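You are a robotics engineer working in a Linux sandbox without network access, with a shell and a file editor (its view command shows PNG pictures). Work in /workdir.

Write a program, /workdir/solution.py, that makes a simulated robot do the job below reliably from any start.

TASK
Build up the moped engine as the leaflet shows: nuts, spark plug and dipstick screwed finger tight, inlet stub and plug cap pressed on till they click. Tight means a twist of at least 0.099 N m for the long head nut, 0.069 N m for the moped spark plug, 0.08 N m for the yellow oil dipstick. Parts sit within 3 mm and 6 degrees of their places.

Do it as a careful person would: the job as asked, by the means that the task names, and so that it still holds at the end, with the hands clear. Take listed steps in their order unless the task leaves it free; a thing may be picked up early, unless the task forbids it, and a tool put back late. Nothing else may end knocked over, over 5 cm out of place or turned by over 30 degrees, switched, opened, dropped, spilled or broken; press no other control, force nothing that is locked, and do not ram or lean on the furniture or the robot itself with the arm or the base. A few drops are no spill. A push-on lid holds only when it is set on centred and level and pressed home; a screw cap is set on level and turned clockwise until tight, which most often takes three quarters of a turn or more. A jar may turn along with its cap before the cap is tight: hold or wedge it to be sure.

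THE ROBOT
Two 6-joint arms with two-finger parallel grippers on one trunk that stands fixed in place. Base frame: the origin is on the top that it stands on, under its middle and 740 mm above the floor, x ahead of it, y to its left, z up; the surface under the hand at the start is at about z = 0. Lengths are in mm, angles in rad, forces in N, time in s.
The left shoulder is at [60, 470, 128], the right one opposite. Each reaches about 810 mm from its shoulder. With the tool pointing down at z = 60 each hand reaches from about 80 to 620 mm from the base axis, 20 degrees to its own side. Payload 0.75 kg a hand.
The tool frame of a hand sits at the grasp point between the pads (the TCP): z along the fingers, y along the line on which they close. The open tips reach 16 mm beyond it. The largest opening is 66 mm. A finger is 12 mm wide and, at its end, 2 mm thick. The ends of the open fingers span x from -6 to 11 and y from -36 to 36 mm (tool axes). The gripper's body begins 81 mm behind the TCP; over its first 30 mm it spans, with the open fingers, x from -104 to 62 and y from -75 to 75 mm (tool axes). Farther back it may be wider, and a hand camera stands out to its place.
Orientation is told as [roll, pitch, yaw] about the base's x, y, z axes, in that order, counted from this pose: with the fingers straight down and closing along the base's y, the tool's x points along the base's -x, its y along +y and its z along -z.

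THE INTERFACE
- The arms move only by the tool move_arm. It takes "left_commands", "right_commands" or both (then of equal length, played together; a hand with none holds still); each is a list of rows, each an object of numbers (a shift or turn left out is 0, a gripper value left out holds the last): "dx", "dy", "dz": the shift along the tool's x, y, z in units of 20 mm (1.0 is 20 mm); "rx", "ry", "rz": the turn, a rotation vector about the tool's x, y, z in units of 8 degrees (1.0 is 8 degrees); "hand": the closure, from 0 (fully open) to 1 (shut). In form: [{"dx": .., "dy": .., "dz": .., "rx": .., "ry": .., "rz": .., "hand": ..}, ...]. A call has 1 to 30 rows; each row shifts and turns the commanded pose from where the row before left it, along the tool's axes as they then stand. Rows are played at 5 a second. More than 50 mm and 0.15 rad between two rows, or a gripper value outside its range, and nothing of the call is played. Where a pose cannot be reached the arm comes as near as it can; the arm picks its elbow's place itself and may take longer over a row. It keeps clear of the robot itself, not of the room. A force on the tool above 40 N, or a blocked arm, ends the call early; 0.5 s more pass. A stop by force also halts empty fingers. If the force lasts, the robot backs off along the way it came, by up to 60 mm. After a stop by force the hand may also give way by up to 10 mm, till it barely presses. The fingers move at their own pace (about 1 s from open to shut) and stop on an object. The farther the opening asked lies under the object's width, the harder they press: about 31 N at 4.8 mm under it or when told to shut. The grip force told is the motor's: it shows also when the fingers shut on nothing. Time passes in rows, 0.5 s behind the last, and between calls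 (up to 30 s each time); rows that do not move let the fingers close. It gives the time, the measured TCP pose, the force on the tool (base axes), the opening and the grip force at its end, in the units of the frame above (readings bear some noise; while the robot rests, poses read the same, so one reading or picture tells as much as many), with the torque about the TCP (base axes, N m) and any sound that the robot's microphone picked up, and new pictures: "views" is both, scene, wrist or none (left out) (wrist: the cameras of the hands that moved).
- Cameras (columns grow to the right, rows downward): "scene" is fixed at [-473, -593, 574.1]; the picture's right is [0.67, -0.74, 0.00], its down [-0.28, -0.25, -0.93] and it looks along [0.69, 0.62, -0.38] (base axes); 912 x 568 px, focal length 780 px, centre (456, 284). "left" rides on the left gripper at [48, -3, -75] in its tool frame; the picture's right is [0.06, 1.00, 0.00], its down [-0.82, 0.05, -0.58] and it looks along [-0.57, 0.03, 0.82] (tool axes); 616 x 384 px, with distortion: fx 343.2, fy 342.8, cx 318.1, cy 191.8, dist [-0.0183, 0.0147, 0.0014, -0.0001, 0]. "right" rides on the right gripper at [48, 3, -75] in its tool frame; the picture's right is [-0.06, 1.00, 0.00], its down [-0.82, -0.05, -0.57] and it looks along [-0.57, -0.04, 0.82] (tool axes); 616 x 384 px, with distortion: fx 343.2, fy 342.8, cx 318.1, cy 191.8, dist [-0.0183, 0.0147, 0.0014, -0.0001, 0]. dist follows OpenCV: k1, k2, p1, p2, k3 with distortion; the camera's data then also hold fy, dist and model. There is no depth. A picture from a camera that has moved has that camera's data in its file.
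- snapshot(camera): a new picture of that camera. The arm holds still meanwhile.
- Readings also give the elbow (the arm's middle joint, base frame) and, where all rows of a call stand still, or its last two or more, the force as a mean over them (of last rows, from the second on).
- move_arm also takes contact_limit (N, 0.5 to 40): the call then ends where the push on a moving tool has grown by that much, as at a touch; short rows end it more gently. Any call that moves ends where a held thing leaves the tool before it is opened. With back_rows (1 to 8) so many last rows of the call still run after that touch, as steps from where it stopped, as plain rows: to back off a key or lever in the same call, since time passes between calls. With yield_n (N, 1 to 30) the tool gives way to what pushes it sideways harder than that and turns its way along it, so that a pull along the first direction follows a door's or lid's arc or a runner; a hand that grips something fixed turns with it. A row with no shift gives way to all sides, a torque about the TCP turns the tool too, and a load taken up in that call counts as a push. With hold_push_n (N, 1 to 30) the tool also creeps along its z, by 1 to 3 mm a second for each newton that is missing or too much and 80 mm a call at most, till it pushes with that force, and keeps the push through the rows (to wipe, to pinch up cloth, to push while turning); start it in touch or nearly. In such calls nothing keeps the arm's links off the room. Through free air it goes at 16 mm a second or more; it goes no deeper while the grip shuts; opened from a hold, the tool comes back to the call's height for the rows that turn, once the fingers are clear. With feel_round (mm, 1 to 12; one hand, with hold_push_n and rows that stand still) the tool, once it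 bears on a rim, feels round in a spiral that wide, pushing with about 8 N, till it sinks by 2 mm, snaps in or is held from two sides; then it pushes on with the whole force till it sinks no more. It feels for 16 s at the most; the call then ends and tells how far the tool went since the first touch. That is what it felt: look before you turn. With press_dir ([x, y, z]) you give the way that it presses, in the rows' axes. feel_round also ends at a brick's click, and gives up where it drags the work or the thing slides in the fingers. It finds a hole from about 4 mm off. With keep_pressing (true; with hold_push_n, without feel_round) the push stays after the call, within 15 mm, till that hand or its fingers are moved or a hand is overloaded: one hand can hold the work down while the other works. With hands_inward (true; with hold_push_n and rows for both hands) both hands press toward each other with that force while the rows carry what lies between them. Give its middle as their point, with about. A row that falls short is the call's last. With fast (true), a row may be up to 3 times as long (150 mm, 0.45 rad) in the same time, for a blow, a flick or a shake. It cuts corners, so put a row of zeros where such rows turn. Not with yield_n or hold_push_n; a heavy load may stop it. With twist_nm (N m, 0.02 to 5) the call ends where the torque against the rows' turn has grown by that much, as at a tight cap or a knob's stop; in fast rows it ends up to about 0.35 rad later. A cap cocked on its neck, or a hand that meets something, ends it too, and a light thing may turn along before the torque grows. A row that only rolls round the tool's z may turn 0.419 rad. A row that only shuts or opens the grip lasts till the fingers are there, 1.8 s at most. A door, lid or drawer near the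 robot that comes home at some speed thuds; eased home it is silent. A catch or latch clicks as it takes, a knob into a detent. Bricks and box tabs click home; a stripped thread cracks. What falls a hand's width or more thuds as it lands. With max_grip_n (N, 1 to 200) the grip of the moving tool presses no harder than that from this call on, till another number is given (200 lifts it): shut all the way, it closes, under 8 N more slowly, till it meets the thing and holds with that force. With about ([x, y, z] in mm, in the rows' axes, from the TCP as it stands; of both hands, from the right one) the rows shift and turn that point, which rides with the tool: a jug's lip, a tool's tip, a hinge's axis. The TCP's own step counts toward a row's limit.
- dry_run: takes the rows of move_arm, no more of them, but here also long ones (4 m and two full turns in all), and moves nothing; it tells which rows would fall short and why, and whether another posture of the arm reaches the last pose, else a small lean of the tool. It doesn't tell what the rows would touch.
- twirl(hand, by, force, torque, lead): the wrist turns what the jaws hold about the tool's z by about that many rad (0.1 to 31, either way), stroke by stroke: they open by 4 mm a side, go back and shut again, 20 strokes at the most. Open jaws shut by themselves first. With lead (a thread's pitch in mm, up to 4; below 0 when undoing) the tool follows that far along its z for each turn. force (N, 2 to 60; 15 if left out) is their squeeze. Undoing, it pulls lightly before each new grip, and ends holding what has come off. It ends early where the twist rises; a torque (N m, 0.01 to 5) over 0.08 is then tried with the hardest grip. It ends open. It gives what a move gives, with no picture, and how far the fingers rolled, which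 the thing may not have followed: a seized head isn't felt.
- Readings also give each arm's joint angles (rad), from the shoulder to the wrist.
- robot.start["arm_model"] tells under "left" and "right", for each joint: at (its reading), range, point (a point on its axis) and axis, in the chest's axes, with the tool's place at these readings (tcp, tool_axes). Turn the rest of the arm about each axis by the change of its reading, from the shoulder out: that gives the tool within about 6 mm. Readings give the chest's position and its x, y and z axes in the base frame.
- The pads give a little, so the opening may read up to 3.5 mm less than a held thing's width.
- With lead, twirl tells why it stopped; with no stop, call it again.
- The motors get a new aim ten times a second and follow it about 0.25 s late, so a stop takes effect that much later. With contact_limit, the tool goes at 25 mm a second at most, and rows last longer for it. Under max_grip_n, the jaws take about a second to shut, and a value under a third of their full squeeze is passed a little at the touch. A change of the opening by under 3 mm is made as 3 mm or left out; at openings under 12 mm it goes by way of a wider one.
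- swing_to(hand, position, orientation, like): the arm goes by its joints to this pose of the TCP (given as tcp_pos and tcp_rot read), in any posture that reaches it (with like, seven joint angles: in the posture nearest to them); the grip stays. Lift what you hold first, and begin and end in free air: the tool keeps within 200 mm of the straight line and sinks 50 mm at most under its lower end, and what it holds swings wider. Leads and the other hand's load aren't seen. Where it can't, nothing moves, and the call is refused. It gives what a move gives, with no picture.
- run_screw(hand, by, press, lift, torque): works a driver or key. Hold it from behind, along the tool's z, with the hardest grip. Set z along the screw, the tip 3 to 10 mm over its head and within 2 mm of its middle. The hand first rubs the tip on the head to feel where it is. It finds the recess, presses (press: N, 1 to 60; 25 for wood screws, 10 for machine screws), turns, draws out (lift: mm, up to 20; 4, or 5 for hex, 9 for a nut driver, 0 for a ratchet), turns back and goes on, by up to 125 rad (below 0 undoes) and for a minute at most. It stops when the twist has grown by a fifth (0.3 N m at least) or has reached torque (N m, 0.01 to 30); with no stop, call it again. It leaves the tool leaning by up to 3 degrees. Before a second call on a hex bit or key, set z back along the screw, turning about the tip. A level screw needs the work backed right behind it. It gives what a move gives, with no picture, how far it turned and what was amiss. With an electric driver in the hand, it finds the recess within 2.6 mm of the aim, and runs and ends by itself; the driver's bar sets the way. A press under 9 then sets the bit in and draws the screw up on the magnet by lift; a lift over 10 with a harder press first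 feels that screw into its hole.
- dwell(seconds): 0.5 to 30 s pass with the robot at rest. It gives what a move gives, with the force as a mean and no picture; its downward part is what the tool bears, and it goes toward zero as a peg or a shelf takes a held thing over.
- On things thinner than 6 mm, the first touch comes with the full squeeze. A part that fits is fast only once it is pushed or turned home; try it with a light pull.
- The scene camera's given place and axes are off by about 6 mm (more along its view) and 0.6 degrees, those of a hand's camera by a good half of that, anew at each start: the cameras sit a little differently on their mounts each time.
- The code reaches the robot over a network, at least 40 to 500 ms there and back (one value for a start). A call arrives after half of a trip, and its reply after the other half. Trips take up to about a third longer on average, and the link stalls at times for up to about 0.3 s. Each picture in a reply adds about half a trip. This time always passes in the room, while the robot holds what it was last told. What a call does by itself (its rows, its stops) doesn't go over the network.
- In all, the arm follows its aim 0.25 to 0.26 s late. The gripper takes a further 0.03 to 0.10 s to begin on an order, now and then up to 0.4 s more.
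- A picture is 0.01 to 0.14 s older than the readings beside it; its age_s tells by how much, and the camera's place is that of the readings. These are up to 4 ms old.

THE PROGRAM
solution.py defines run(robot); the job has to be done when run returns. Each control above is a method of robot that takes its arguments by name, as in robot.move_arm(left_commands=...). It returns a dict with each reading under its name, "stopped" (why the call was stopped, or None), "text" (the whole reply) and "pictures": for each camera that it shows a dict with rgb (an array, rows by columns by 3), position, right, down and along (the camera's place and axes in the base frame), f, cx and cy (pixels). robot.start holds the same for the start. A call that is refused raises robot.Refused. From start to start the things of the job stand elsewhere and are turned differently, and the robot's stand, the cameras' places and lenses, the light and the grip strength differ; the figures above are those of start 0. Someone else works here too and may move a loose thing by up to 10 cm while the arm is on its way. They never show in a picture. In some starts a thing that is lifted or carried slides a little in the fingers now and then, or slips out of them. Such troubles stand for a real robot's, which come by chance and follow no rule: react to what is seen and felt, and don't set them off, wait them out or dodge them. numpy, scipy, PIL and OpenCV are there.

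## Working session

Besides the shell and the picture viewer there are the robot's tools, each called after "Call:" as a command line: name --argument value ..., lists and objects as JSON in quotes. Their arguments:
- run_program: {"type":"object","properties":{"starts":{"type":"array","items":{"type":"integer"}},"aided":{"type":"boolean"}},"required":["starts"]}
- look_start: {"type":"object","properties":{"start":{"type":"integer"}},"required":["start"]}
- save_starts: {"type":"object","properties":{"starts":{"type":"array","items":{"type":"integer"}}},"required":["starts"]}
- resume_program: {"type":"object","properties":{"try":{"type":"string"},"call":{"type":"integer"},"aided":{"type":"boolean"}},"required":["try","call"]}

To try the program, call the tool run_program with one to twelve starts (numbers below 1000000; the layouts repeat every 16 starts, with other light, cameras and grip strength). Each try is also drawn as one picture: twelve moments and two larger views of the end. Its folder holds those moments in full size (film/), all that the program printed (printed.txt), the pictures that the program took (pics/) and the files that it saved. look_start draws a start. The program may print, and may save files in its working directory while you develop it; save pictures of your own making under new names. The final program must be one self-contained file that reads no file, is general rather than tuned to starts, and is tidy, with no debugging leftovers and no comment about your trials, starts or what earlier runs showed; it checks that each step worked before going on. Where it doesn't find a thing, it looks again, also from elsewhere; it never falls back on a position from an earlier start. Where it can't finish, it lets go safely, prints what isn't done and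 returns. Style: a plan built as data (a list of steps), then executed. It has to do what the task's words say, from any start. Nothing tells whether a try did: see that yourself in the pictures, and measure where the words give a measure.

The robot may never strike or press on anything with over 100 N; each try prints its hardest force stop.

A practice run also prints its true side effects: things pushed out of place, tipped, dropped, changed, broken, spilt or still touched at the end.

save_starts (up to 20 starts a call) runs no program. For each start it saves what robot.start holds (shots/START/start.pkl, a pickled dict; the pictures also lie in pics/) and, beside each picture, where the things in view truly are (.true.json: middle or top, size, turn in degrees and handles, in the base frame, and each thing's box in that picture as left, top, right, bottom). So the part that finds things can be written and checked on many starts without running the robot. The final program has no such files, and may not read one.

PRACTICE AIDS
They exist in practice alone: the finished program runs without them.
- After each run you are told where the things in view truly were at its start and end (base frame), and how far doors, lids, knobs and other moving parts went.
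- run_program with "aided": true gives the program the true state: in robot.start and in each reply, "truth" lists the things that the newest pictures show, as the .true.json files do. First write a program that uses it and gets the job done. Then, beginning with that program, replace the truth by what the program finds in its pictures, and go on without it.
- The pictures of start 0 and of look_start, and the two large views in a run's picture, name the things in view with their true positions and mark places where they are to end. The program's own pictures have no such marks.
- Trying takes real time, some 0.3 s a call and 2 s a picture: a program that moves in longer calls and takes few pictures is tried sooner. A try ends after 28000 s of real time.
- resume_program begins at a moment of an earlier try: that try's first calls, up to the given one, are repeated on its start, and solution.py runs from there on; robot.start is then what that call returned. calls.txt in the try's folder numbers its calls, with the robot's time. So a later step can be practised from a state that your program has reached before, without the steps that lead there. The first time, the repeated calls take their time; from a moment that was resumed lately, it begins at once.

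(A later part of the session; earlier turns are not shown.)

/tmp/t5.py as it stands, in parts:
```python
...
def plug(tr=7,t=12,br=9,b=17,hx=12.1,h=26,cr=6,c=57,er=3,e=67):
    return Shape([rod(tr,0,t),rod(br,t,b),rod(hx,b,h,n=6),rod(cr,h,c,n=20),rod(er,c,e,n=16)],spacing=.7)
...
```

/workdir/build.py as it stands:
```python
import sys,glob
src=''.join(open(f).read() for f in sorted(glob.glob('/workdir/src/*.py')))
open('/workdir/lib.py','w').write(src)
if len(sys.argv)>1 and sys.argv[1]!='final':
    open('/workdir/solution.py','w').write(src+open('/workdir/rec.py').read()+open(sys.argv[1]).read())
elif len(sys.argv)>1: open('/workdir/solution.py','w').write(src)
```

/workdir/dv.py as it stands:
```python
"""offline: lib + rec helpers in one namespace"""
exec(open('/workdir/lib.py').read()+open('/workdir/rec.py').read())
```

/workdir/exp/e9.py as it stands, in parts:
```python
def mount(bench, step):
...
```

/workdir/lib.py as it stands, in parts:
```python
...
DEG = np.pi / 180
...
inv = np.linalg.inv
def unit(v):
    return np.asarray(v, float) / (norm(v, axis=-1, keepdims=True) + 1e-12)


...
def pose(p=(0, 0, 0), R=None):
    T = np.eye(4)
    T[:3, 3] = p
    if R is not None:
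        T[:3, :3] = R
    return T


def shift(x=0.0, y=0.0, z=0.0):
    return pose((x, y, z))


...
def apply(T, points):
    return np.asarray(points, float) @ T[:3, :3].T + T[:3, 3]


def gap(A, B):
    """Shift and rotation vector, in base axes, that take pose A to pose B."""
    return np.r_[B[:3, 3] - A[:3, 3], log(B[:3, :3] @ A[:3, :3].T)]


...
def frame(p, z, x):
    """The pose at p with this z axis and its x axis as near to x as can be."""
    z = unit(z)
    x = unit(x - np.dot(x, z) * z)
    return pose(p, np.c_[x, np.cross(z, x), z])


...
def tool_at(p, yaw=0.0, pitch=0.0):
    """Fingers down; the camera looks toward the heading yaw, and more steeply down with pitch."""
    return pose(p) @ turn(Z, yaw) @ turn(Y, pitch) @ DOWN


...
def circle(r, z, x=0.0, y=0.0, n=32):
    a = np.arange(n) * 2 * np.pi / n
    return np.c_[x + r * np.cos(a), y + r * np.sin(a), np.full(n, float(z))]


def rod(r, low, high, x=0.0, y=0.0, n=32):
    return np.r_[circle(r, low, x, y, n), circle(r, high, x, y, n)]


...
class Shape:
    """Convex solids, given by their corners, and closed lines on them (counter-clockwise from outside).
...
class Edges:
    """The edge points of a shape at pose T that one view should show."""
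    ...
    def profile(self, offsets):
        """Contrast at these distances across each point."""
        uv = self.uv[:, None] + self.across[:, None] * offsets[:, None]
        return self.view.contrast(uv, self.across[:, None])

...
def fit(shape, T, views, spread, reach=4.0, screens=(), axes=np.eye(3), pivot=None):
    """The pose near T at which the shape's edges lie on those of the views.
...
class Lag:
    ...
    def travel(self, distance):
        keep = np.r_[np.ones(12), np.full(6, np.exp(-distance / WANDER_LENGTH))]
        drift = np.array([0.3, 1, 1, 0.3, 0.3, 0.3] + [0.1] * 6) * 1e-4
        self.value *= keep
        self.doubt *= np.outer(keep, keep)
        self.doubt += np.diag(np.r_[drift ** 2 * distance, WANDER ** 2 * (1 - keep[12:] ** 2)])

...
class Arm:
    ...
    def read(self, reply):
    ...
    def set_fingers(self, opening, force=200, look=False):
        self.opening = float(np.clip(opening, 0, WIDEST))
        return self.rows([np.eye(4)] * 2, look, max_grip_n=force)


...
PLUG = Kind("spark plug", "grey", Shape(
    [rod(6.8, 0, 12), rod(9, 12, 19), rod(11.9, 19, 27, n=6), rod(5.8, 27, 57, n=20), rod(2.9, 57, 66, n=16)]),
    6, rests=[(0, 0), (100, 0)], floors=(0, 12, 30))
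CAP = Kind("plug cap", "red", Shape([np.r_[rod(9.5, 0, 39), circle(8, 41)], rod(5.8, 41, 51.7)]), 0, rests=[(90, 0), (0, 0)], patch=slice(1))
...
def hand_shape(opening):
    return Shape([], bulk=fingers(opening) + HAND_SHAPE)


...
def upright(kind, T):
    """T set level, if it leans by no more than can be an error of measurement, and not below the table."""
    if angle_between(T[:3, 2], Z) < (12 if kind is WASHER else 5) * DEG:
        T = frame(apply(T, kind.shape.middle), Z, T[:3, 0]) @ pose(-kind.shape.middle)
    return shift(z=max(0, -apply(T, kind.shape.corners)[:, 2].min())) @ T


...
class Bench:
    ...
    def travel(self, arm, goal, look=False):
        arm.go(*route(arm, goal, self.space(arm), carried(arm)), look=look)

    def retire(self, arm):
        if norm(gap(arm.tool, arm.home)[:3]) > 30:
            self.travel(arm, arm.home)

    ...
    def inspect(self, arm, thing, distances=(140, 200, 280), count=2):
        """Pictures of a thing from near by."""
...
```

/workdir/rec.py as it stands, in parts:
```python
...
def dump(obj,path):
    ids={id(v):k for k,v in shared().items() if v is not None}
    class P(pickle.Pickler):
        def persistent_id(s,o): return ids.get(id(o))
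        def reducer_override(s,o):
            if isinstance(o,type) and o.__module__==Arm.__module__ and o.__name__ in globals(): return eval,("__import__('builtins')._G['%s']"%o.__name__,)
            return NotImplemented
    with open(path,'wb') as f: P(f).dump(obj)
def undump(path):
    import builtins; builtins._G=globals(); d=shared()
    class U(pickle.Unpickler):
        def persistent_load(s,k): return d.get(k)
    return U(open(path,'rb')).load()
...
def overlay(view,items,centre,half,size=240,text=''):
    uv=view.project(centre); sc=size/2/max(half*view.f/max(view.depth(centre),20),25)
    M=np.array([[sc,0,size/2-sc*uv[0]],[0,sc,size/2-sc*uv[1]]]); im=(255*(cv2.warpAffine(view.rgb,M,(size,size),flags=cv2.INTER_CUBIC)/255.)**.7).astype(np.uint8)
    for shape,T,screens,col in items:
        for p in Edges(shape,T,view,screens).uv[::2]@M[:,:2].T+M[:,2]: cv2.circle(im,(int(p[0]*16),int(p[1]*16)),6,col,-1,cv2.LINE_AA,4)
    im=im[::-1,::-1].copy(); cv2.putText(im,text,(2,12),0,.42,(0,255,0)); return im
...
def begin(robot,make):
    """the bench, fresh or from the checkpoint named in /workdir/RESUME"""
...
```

View /tmp/m.png

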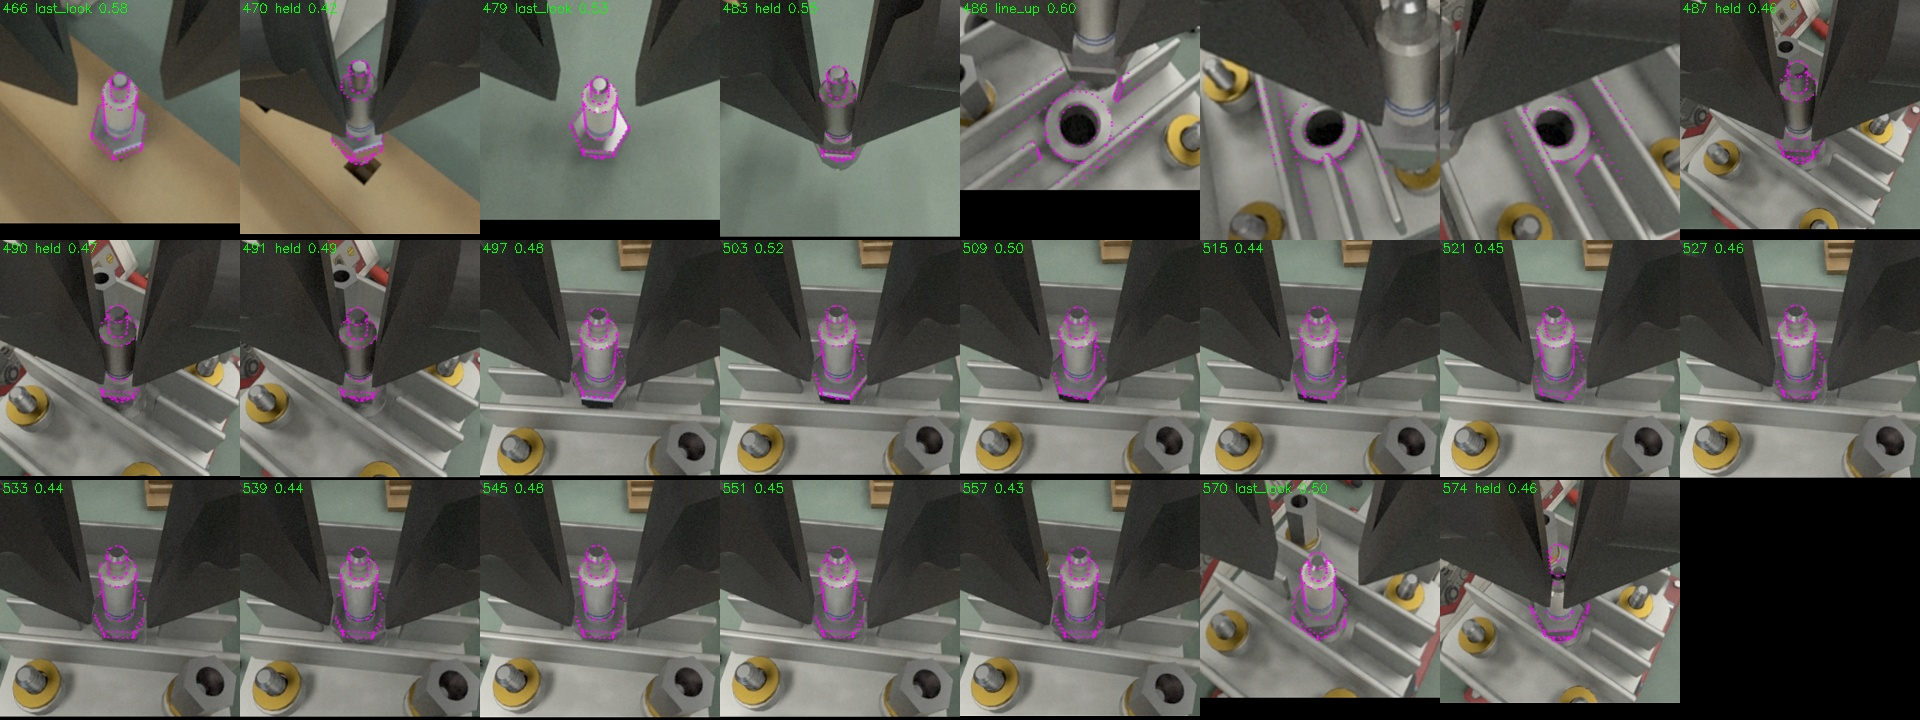

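```bash
cd /workdir; ls runs/026_start1/dbg | head -20; ls runs/026_start1/pics | head -30; sed -n 1,80p off.py | cut -c1-220
```

```text
0466_001.jpg
0466_001.pkl
0470_002.jpg
0470_002.pkl
0479_003.jpg
0479_003.pkl
0483_004.jpg
0483_004.pkl
0486_005.jpg
0486_005.pkl
0487_006.jpg
0487_006.pkl
0490_007.jpg
0490_007.pkl
0491_008.jpg
0491_008.pkl
0497_009.jpg
0503_010.jpg
0509_011.jpg
0515_012.jpg
526_left.json
526_left.png
529_right.json
529_right.png
530_right.json
530_right.png
532_right.json
532_right.png
536_right.json
536_right.png
542_left.json
542_left.png
543_left.json
543_left.png
545_left.json
545_left.png
549_left.json
549_left.png
550_left.json
550_left.png
551_left.json
551_left.png
553_left.json
553_left.png
554_left.json
554_left.png
557_left.json
557_left.png
558_left.json
558_left.png
"""offline: rebuild Views from a run's log"""
import pickle, numpy as np, cv2
from lib import *
import lib
np.set_printoptions(suppress=True,linewidth=200,precision=2)
class Fake:
    def __init__(s,start): s.start=start
def load(run):
    log=pickle.load(open(f'/workdir/runs/{run}/log.pkl','rb')); cal=pickle.load(open(f'/workdir/runs/{run}/cal.pkl','rb'))
    r=Fake(log[0][2]); arms={}
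    for h in SIDE:
        a=arms[h]=Arm(r,h,arms); a.offsets,a.mount,a.told_mount=cal[h][:3]; a.base=cal[h][3] if len(cal[h])>3 else np.eye(4)
    V={}
    for i,(n,kw,rep) in enumerate(log[1:],1):
        for h,p in rep.get('pictures',{}).items():
            if h in arms:
                a=arms[h]; a.read(rep); a.q=joints_near(h,camera_pose(p)@inv(a.told_mount),a.q); V[i]=View(a,p)
    return V,log
def tri(obs):
    """obs: (view,u,v) in rot180 raw picture coords"""
    A=np.zeros((3,3));b=np.zeros(3)
    for v,x,y in obs:
        d=v.rays([615-x,383-y]); M=np.eye(3)-np.outer(d,d); A+=M; b+=M@v.eye
    P=np.linalg.solve(A,b)
    return P,max(norm(v.project(P)-[615-x,383-y]) for v,x,y in obs)
def draw(items,views,out='/tmp/m.png',cols=3,size=600,pad=1.25,screens=(),both=False,rot=True,half=None):
    """items: list of (shape,T); crop round first"""
    tiles=[]
    for v in views:
        uv=v.project(apply(items[0][1],items[0][0].corners)); lo,hi=np.clip(uv.min(0),0,v.size),np.clip(uv.max(0),0,v.size)
        c=(lo+hi)/2; h=half or max((hi-lo).max()/2*pad,20); s=size/2/h
        M=np.array([[s,0,size/2-s*c[0]],[0,s,size/2-s*c[1]]])
        im=cv2.warpAffine(v.rgb,M,(size,size),flags=cv2.INTER_CUBIC); im=(255*(im/255.)**0.7).astype(np.uint8)
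        if both: tiles.append(im[::-1,::-1].copy() if rot else im.copy())
        for k,(sh,T) in enumerate(items):
            e=Edges(sh,T,v,screens)
            for p in e.uv@M[:,:2].T+M[:,2]:
                cv2.circle(im,(int(p[0]*16),int(p[1]*16)),8,[(255,0,255),(0,255,255),(255,255,0)][k%3],-1,cv2.LINE_AA,4)
        tiles.append(im[::-1,::-1].copy() if rot else im)
    while len(tiles)%cols: tiles.append(tiles[0]*0)
    cv2.imwrite(out,np.vstack([np.hstack(tiles[i:i+cols]) for i in range(0,len(tiles),cols)])[:,:,::-1])
def merit(shape,T,views):
    a=b=0
    for v in views:
        e=Edges(shape,T,v)
        if len(e.uv)==0: continue
        g=e.profile(np.zeros(1))[:,0]; a+=(e.pixels*np.log1p(g/1.5)).sum(); b+=e.pixels.sum()
    return a/b
def tune(make,P,sets,spread,rounds=2,span=1.5,fixed=()):
    """sets: list of [T,views]"""
    for r in range(rounds):
        for s in sets: s[0],q,n=fit(make(**P),s[0],s[1],spread,reach=4 if r==0 else 1.5)
        for k in P:
            if k in fixed: continue
            vals=P[k]+np.linspace(-1,1,11)*span/(r+1)
            sc=[]
            for x in vals:
                try: sh=make(**{**P,k:x}); sc.append(sum(merit(sh,*s) for s in sets))
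                except Exception: sc.append(-1)
            P[k]=round(float(vals[np.argmax(sc)]),2)
    for s in sets:
        s[0],q,n=fit(make(**P),s[0],s[1],spread,reach=1.5); print('pose',s[0][:3,3],'yaw',round(yaw_of(s[0])/DEG,1),'z',s[0][:3,2],'q',round(q,2),int(n))
    print(P); return P
import inspect
def defaults(make): return {k:p.default for k,p in inspect.signature(make).parameters.items()}
def mosaic(views,z=12,x=(-60,640),y=(-560,620),s=1.5,screens=()):
    xs=np.arange(x[1],x[0],-1/s); ys=np.arange(y[1],y[0],-1/s)
    P=np.stack(np.broadcast_arrays(xs[:,None],ys[None,:],z),-1).astype(float)
    best=np.full(P.shape[:2],1e9); im=np.zeros(P.shape,np.uint8); cnt=np.zeros(P.shape[:2])
    for v in views:
        uv=v.project(P).astype(np.float32); ok=(cv2.remap(v.free,uv,None,cv2.INTER_NEAREST)>0)&(v.depth(P)>20)
        d=norm(P-v.eye,axis=-1); cnt+=ok&(d<500); m=ok&(d*d/(v.eye[2]-z)<best); best[m]=(d*d/(v.eye[2]-z))[m]; im[m]=cv2.remap(v.rgb,uv,None,cv2.INTER_LINEAR)[m]
    im=(255*(im/255.)**0.75).astype(np.uint8)
    for g in range(0,x[1],100): 
        r=int((x[1]-g)*s); im[r:r+1,::3]=255; cv2.putText(im,str(g),(2,r-2),0,.45,(255,255,0))
    for g in range(-500,y[1],100):
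        c=int((y[1]-g)*s)
        if 0<=c<im.shape[1]: im[::3,c]=255; cv2.putText(im,str(g),(c+2,12),0,.45,(255,255,0))
    return im,cnt
```

```bash
cd /workdir; cat > exp/e10.py <<'E'
def run(robot):
    b,resumed=begin(robot,Bench)
    L,R=b.arms['left'],b.arms['right']; part=L.load
    b.travel(L,tool_at((200,-20,130),-60*DEG),look=True); own=L.view; V=[]
    c=part.middle; R.set_fingers(66)
    for yaw,pitch in ((90,-30),(50,-25),(120,-25),(80,-42)):
        T=tool_at(c,yaw*DEG,pitch*DEG)@pose(-(R.mount[:3,3]+unit((-0.65,0,1))*215))
        try: b.travel(R,T,look=True); V.append(R.view)
        except Trouble as e: print(e)
    dump((part.T,L.tool,own,V),'plug.pkl')
    b.retire(L)
    cap=[t for t in b.things if t.kind is CAP][0]; V=b.inspect(R,cap,count=5); dump((cap.T,V),'cap.pkl')
E
python3 build.py exp/e10.py; echo /workdir/runs/026_start1/ck/483.pkl > RESUME
```

```text
(no output)
```

Call:
resume_program --try "026_start1" --call 483

```text
start 1: the program ran to its end; ended at 1295 s after 14 calls; force stops 0; side effects: w spark is still touched; picture: runs/027_start1/film.png
truly, at the start (base frame, mm): green base gasket middle [349.0, 432.0, 25.0], turned -84.0 degrees; cylinder barrel middle [150.0, 224.0, 35.0], turned 47.0 degrees; copper head gasket middle [458.0, 443.0, 25.0], turned -84.0 degrees; cylinder head middle [324.0, 265.0, 18.0], turned -65.0 degrees; thick head washer middle [225.0, -152.0, 22.0], turned -90.0 degrees; thick head washer middle [225.0, -192.0, 22.0], turned -90.0 degrees; thick head washer middle [225.0, -232.0, 22.0], turned -90.0 degrees; thick head washer middle [225.0, -272.0, 22.0], turned -90.0 degrees; reed valve block middle [134.0, -90.0, 23.0], turned 28.0 degrees; long head nut middle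 [146.0, 121.0, 7.0], turned 104.0 degrees; long head nut middle [125.0, 57.0, 7.0], turned 137.0 degrees; long head nut middle [315.0, -317.0, 19.0], turned 85.0 degrees; long head nut middle [154.0, -13.0, 7.0], turned -129.0 degrees; black inlet stub middle [172.0, -244.0, 16.0], turned -81.0 degrees; yellow oil dipstick middle [406.0, -79.0, 24.0], turned -9.0 degrees; moped spark plug middle [381.0, -240.0, 64.0], turned -90.0 degrees
truly, at the end (base frame, mm): cylinder barrel middle [295.0, 95.0, 137.0], turned 89.0 degrees; cylinder head middle [295.0, 104.0, 191.0], turned -90.0 degrees; thick head washer middle [267.0, 77.0, 197.0], turned -144.0 degrees; reed valve block middle [295.0, 21.0, 89.0], turned -90.0 degrees; long head nut middle [146.0, 121.0, 7.0], turned 104.0 degrees; long head nut middle [125.0, 57.0, 7.0], turned 137.0 degrees; long head nut middle [323.0, 77.0, 211.0], turned 44.0 degrees; long head nut middle [154.0, -13.0, 7.0], turned -129.0 degrees; black inlet stub middle [295.0, 21.0, 112.0], turned 128.0 degrees; yellow oil dipstick middle [295.0, -41.0, 104.0], turned 46.0 degrees; moped spark plug middle [275.0, 394.0, 267.0], turned 29.0 degrees; red plug cap middle [401.0, -115.0, 10.0], turned -107.0 degrees; engine parts board middle [304.0, -240.0, 21.0], turned -90.0 degrees; engine leaflet middle [528.0, 57.0, 133.0], turned -89.0 degrees; gasket rest middle [403.0, 438.0, 12.0], turned -84.0 degrees; jet needle middle [375.0, -433.0, 44.0], turned -90.0 degrees
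```

```bash
cd /workdir; cat > an25.py <<'E'
exec(open('dv.py').read())
T,tool,own,V=undump('runs/027_start1/plug.pkl'); C,W=undump('runs/027_start1/cap.pkl')
T2,q,n=fit(PLUG.shape,T,V+[own],(3,3,3,.1,.1,.3),5.0,[(hand_shape(10),tool)])
print(q,n,gap(T,T2),inv(tool)@T2)
a=[overlay(v,[(PLUG.shape,T2,[(hand_shape(10),tool)],(255,0,255))],apply(T2,PLUG.shape.middle),42,380) for v in V+[own]]
c=[overlay(v,[(CAP.shape,C,(),(255,0,255))],apply(C,CAP.shape.middle),36,380) for v in W]
while len(a)<5: a.append(a[0]*0)
while len(c)<5: c.append(a[0]*0)
cv2.imwrite('/tmp/m.png',np.vstack([np.hstack(a),np.hstack(c)])[:,:,::-1])
E
python3 an25.py
```

```text
0.4280651336892175 1931.606232834035 [-2.37  1.52 -0.4   0.02  0.05  0.06] [[ 0.06  1.    0.04 -2.78]
 [ 1.   -0.06  0.03 -1.16]
 [ 0.03  0.03 -1.   52.14]
 [ 0.    0.    0.    1.  ]]
```

View /tmp/m.png

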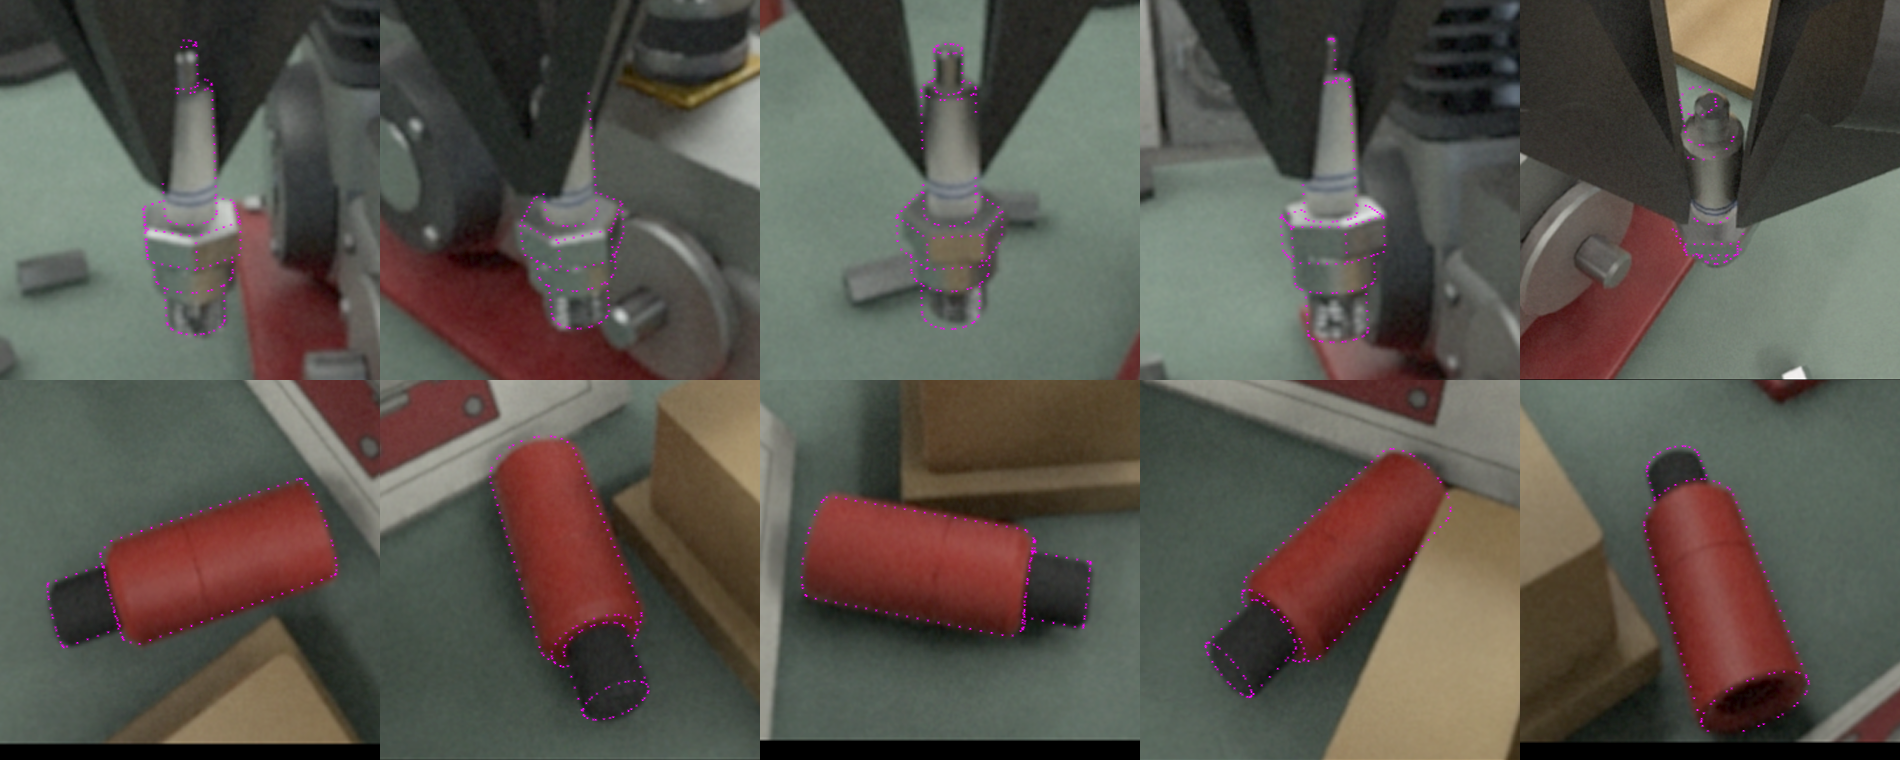

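```bash
cd /workdir; cat > an26.py <<'E'
exec(open('dv.py').read())
import glob
T,tool,own,V=undump('runs/027_start1/plug.pkl')
def make(rt=6.8,z1=12,rc=9.3,z2=19,rh=11.9,z3=26,ch=1,rk=5.8,z4=57,ck=0.8,rp=2.9,z5=66,cp=0.6):
    return Shape([rod(rt,0,z1),rod(rc,z1,z2),np.r_[rod(rh,z2,z3,n=6),circle(rh-ch*1.15,z3+ch,n=6)],np.r_[rod(rk,z3,z4-ck,n=20),circle(rk-ck,z4,n=20)],np.r_[rod(rp,z4,z5-cp,n=16),circle(rp-cp,z5,n=16)]])
import inspect
P={k:p.default for k,p in inspect.signature(make).parameters.items()}
sets=[[T,V,[(hand_shape(10),tool)]]]
for f in ('0466_001','0479_003'):
    sh,T0,views,sp,reach,scr,axes,piv=undump(f'runs/026_start1/dbg/{f}.pkl'); sets.append([upright(PLUG,T0),views,scr])
held=[]
for f in ('0470_002','0483_004','0487_006','0490_007','0491_008'):
    sh,T0,views=undump(f'runs/026_start1/dbg/{f}.pkl'); held.append([frame(apply(T0,Z*44),-Z,T0[:3,0])@shift(z=-44),views,()])
sets+=held
def merit(shape,T,views,scr):
    a=b=0
    for v in views:
        e=Edges(shape,T,v,scr)
        g=e.profile(np.zeros(1))[:,0]; a+=(e.pixels*np.log1p(g/1.5)).sum(); b+=e.pixels.sum()
    return a/b*len(views)
for r in range(3):
    for i,s in enumerate(sets): s[0],q,n=fit(make(**P),s[0],s[1],(3,3,2,.1,.1,.3) if i==0 else (2,2,2,.004,.004,.3),4 if r==0 else 2,s[2],pivot=Z*44)
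    for k in P:
        vals=P[k]+np.linspace(-1,1,9)*1.2/(r+1); sc=[]
        for x in vals:
            try: assert x>0.05; sh=make(**{**P,k:x}); sc.append(sum(merit(sh,*s) for s in sets))
            except Exception: sc.append(-1)
        P[k]=round(float(vals[np.argmax(sc)]),2)
    print(P)
sh=make(**P); ims=[]
for s in sets:
    T2,q,n=fit(sh,s[0],s[1],(1.5,1.5,1,.05,.05,.2),4,s[2],pivot=Z*44); print(T2[:3,3],T2[:3,2],round(q,2))
    ims+=[overlay(v,[(sh,s[0],s[2],(255,0,255))],apply(s[0],sh.middle),36,380) for v in s[1]]
print(inv(tool)@sets[0][0])
cv2.imwrite('/tmp/m.png',np.vstack([np.hstack(ims[:5]),np.hstack(ims[5:10])])[:,:,::-1])
E
OMP_NUM_THREADS=1 python3 an26.py
```

```text
{'rt': 7.1, 'z1': 10.8, 'rc': 9.6, 'z2': 19.3, 'rh': 11.9, 'z3': 26.3, 'ch': 0.1, 'rk': 5.8, 'z4': 57.6, 'ck': 1.1, 'rp': 2.9, 'z5': 66.0, 'cp': 0.9}
{'rt': 6.95, 'z1': 10.5, 'rc': 9.6, 'z2': 19.3, 'rh': 11.9, 'z3': 26.3, 'ch': 0.1, 'rk': 5.65, 'z4': 57.6, 'ck': 1.1, 'rp': 2.9, 'z5': 65.85, 'cp': 0.9}
{'rt': 7.05, 'z1': 10.2, 'rc': 9.5, 'z2': 19.1, 'rh': 11.9, 'z3': 26.3, 'ch': 0.3, 'rk': 5.75, 'z4': 57.8, 'ck': 1.2, 'rp': 2.9, 'z5': 65.75, 'cp': 0.9}
[200.7  -19.77  77.35] [ 0.   -0.01  1.  ] 0.56
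[ 382.84 -233.35   32.16] [-0. -0.  1.] 0.64
[113.86 -98.33   0.5 ] [-0.01  0.01  1.  ] 0.56
[-0.61 -1.07 52.9 ] [ 0.01  0.01 -1.  ] 0.58
[-2.53 -0.56 55.01] [-0.01  0.01 -1.  ] 0.43
[-0.6   0.21 50.94] [ 0.01 -0.   -1.  ] 0.54
[ 0.05 -0.12 50.52] [ 0.  0. -1.] 0.51
[-1.65  0.23 52.55] [ 0.02 -0.   -1.  ] 0.48
[[-0.01  1.   -0.01 -0.44]
 [ 1.    0.01 -0.    0.83]
 [-0.   -0.01 -1.   51.48]
 [ 0.    0.    0.    1.  ]]
```

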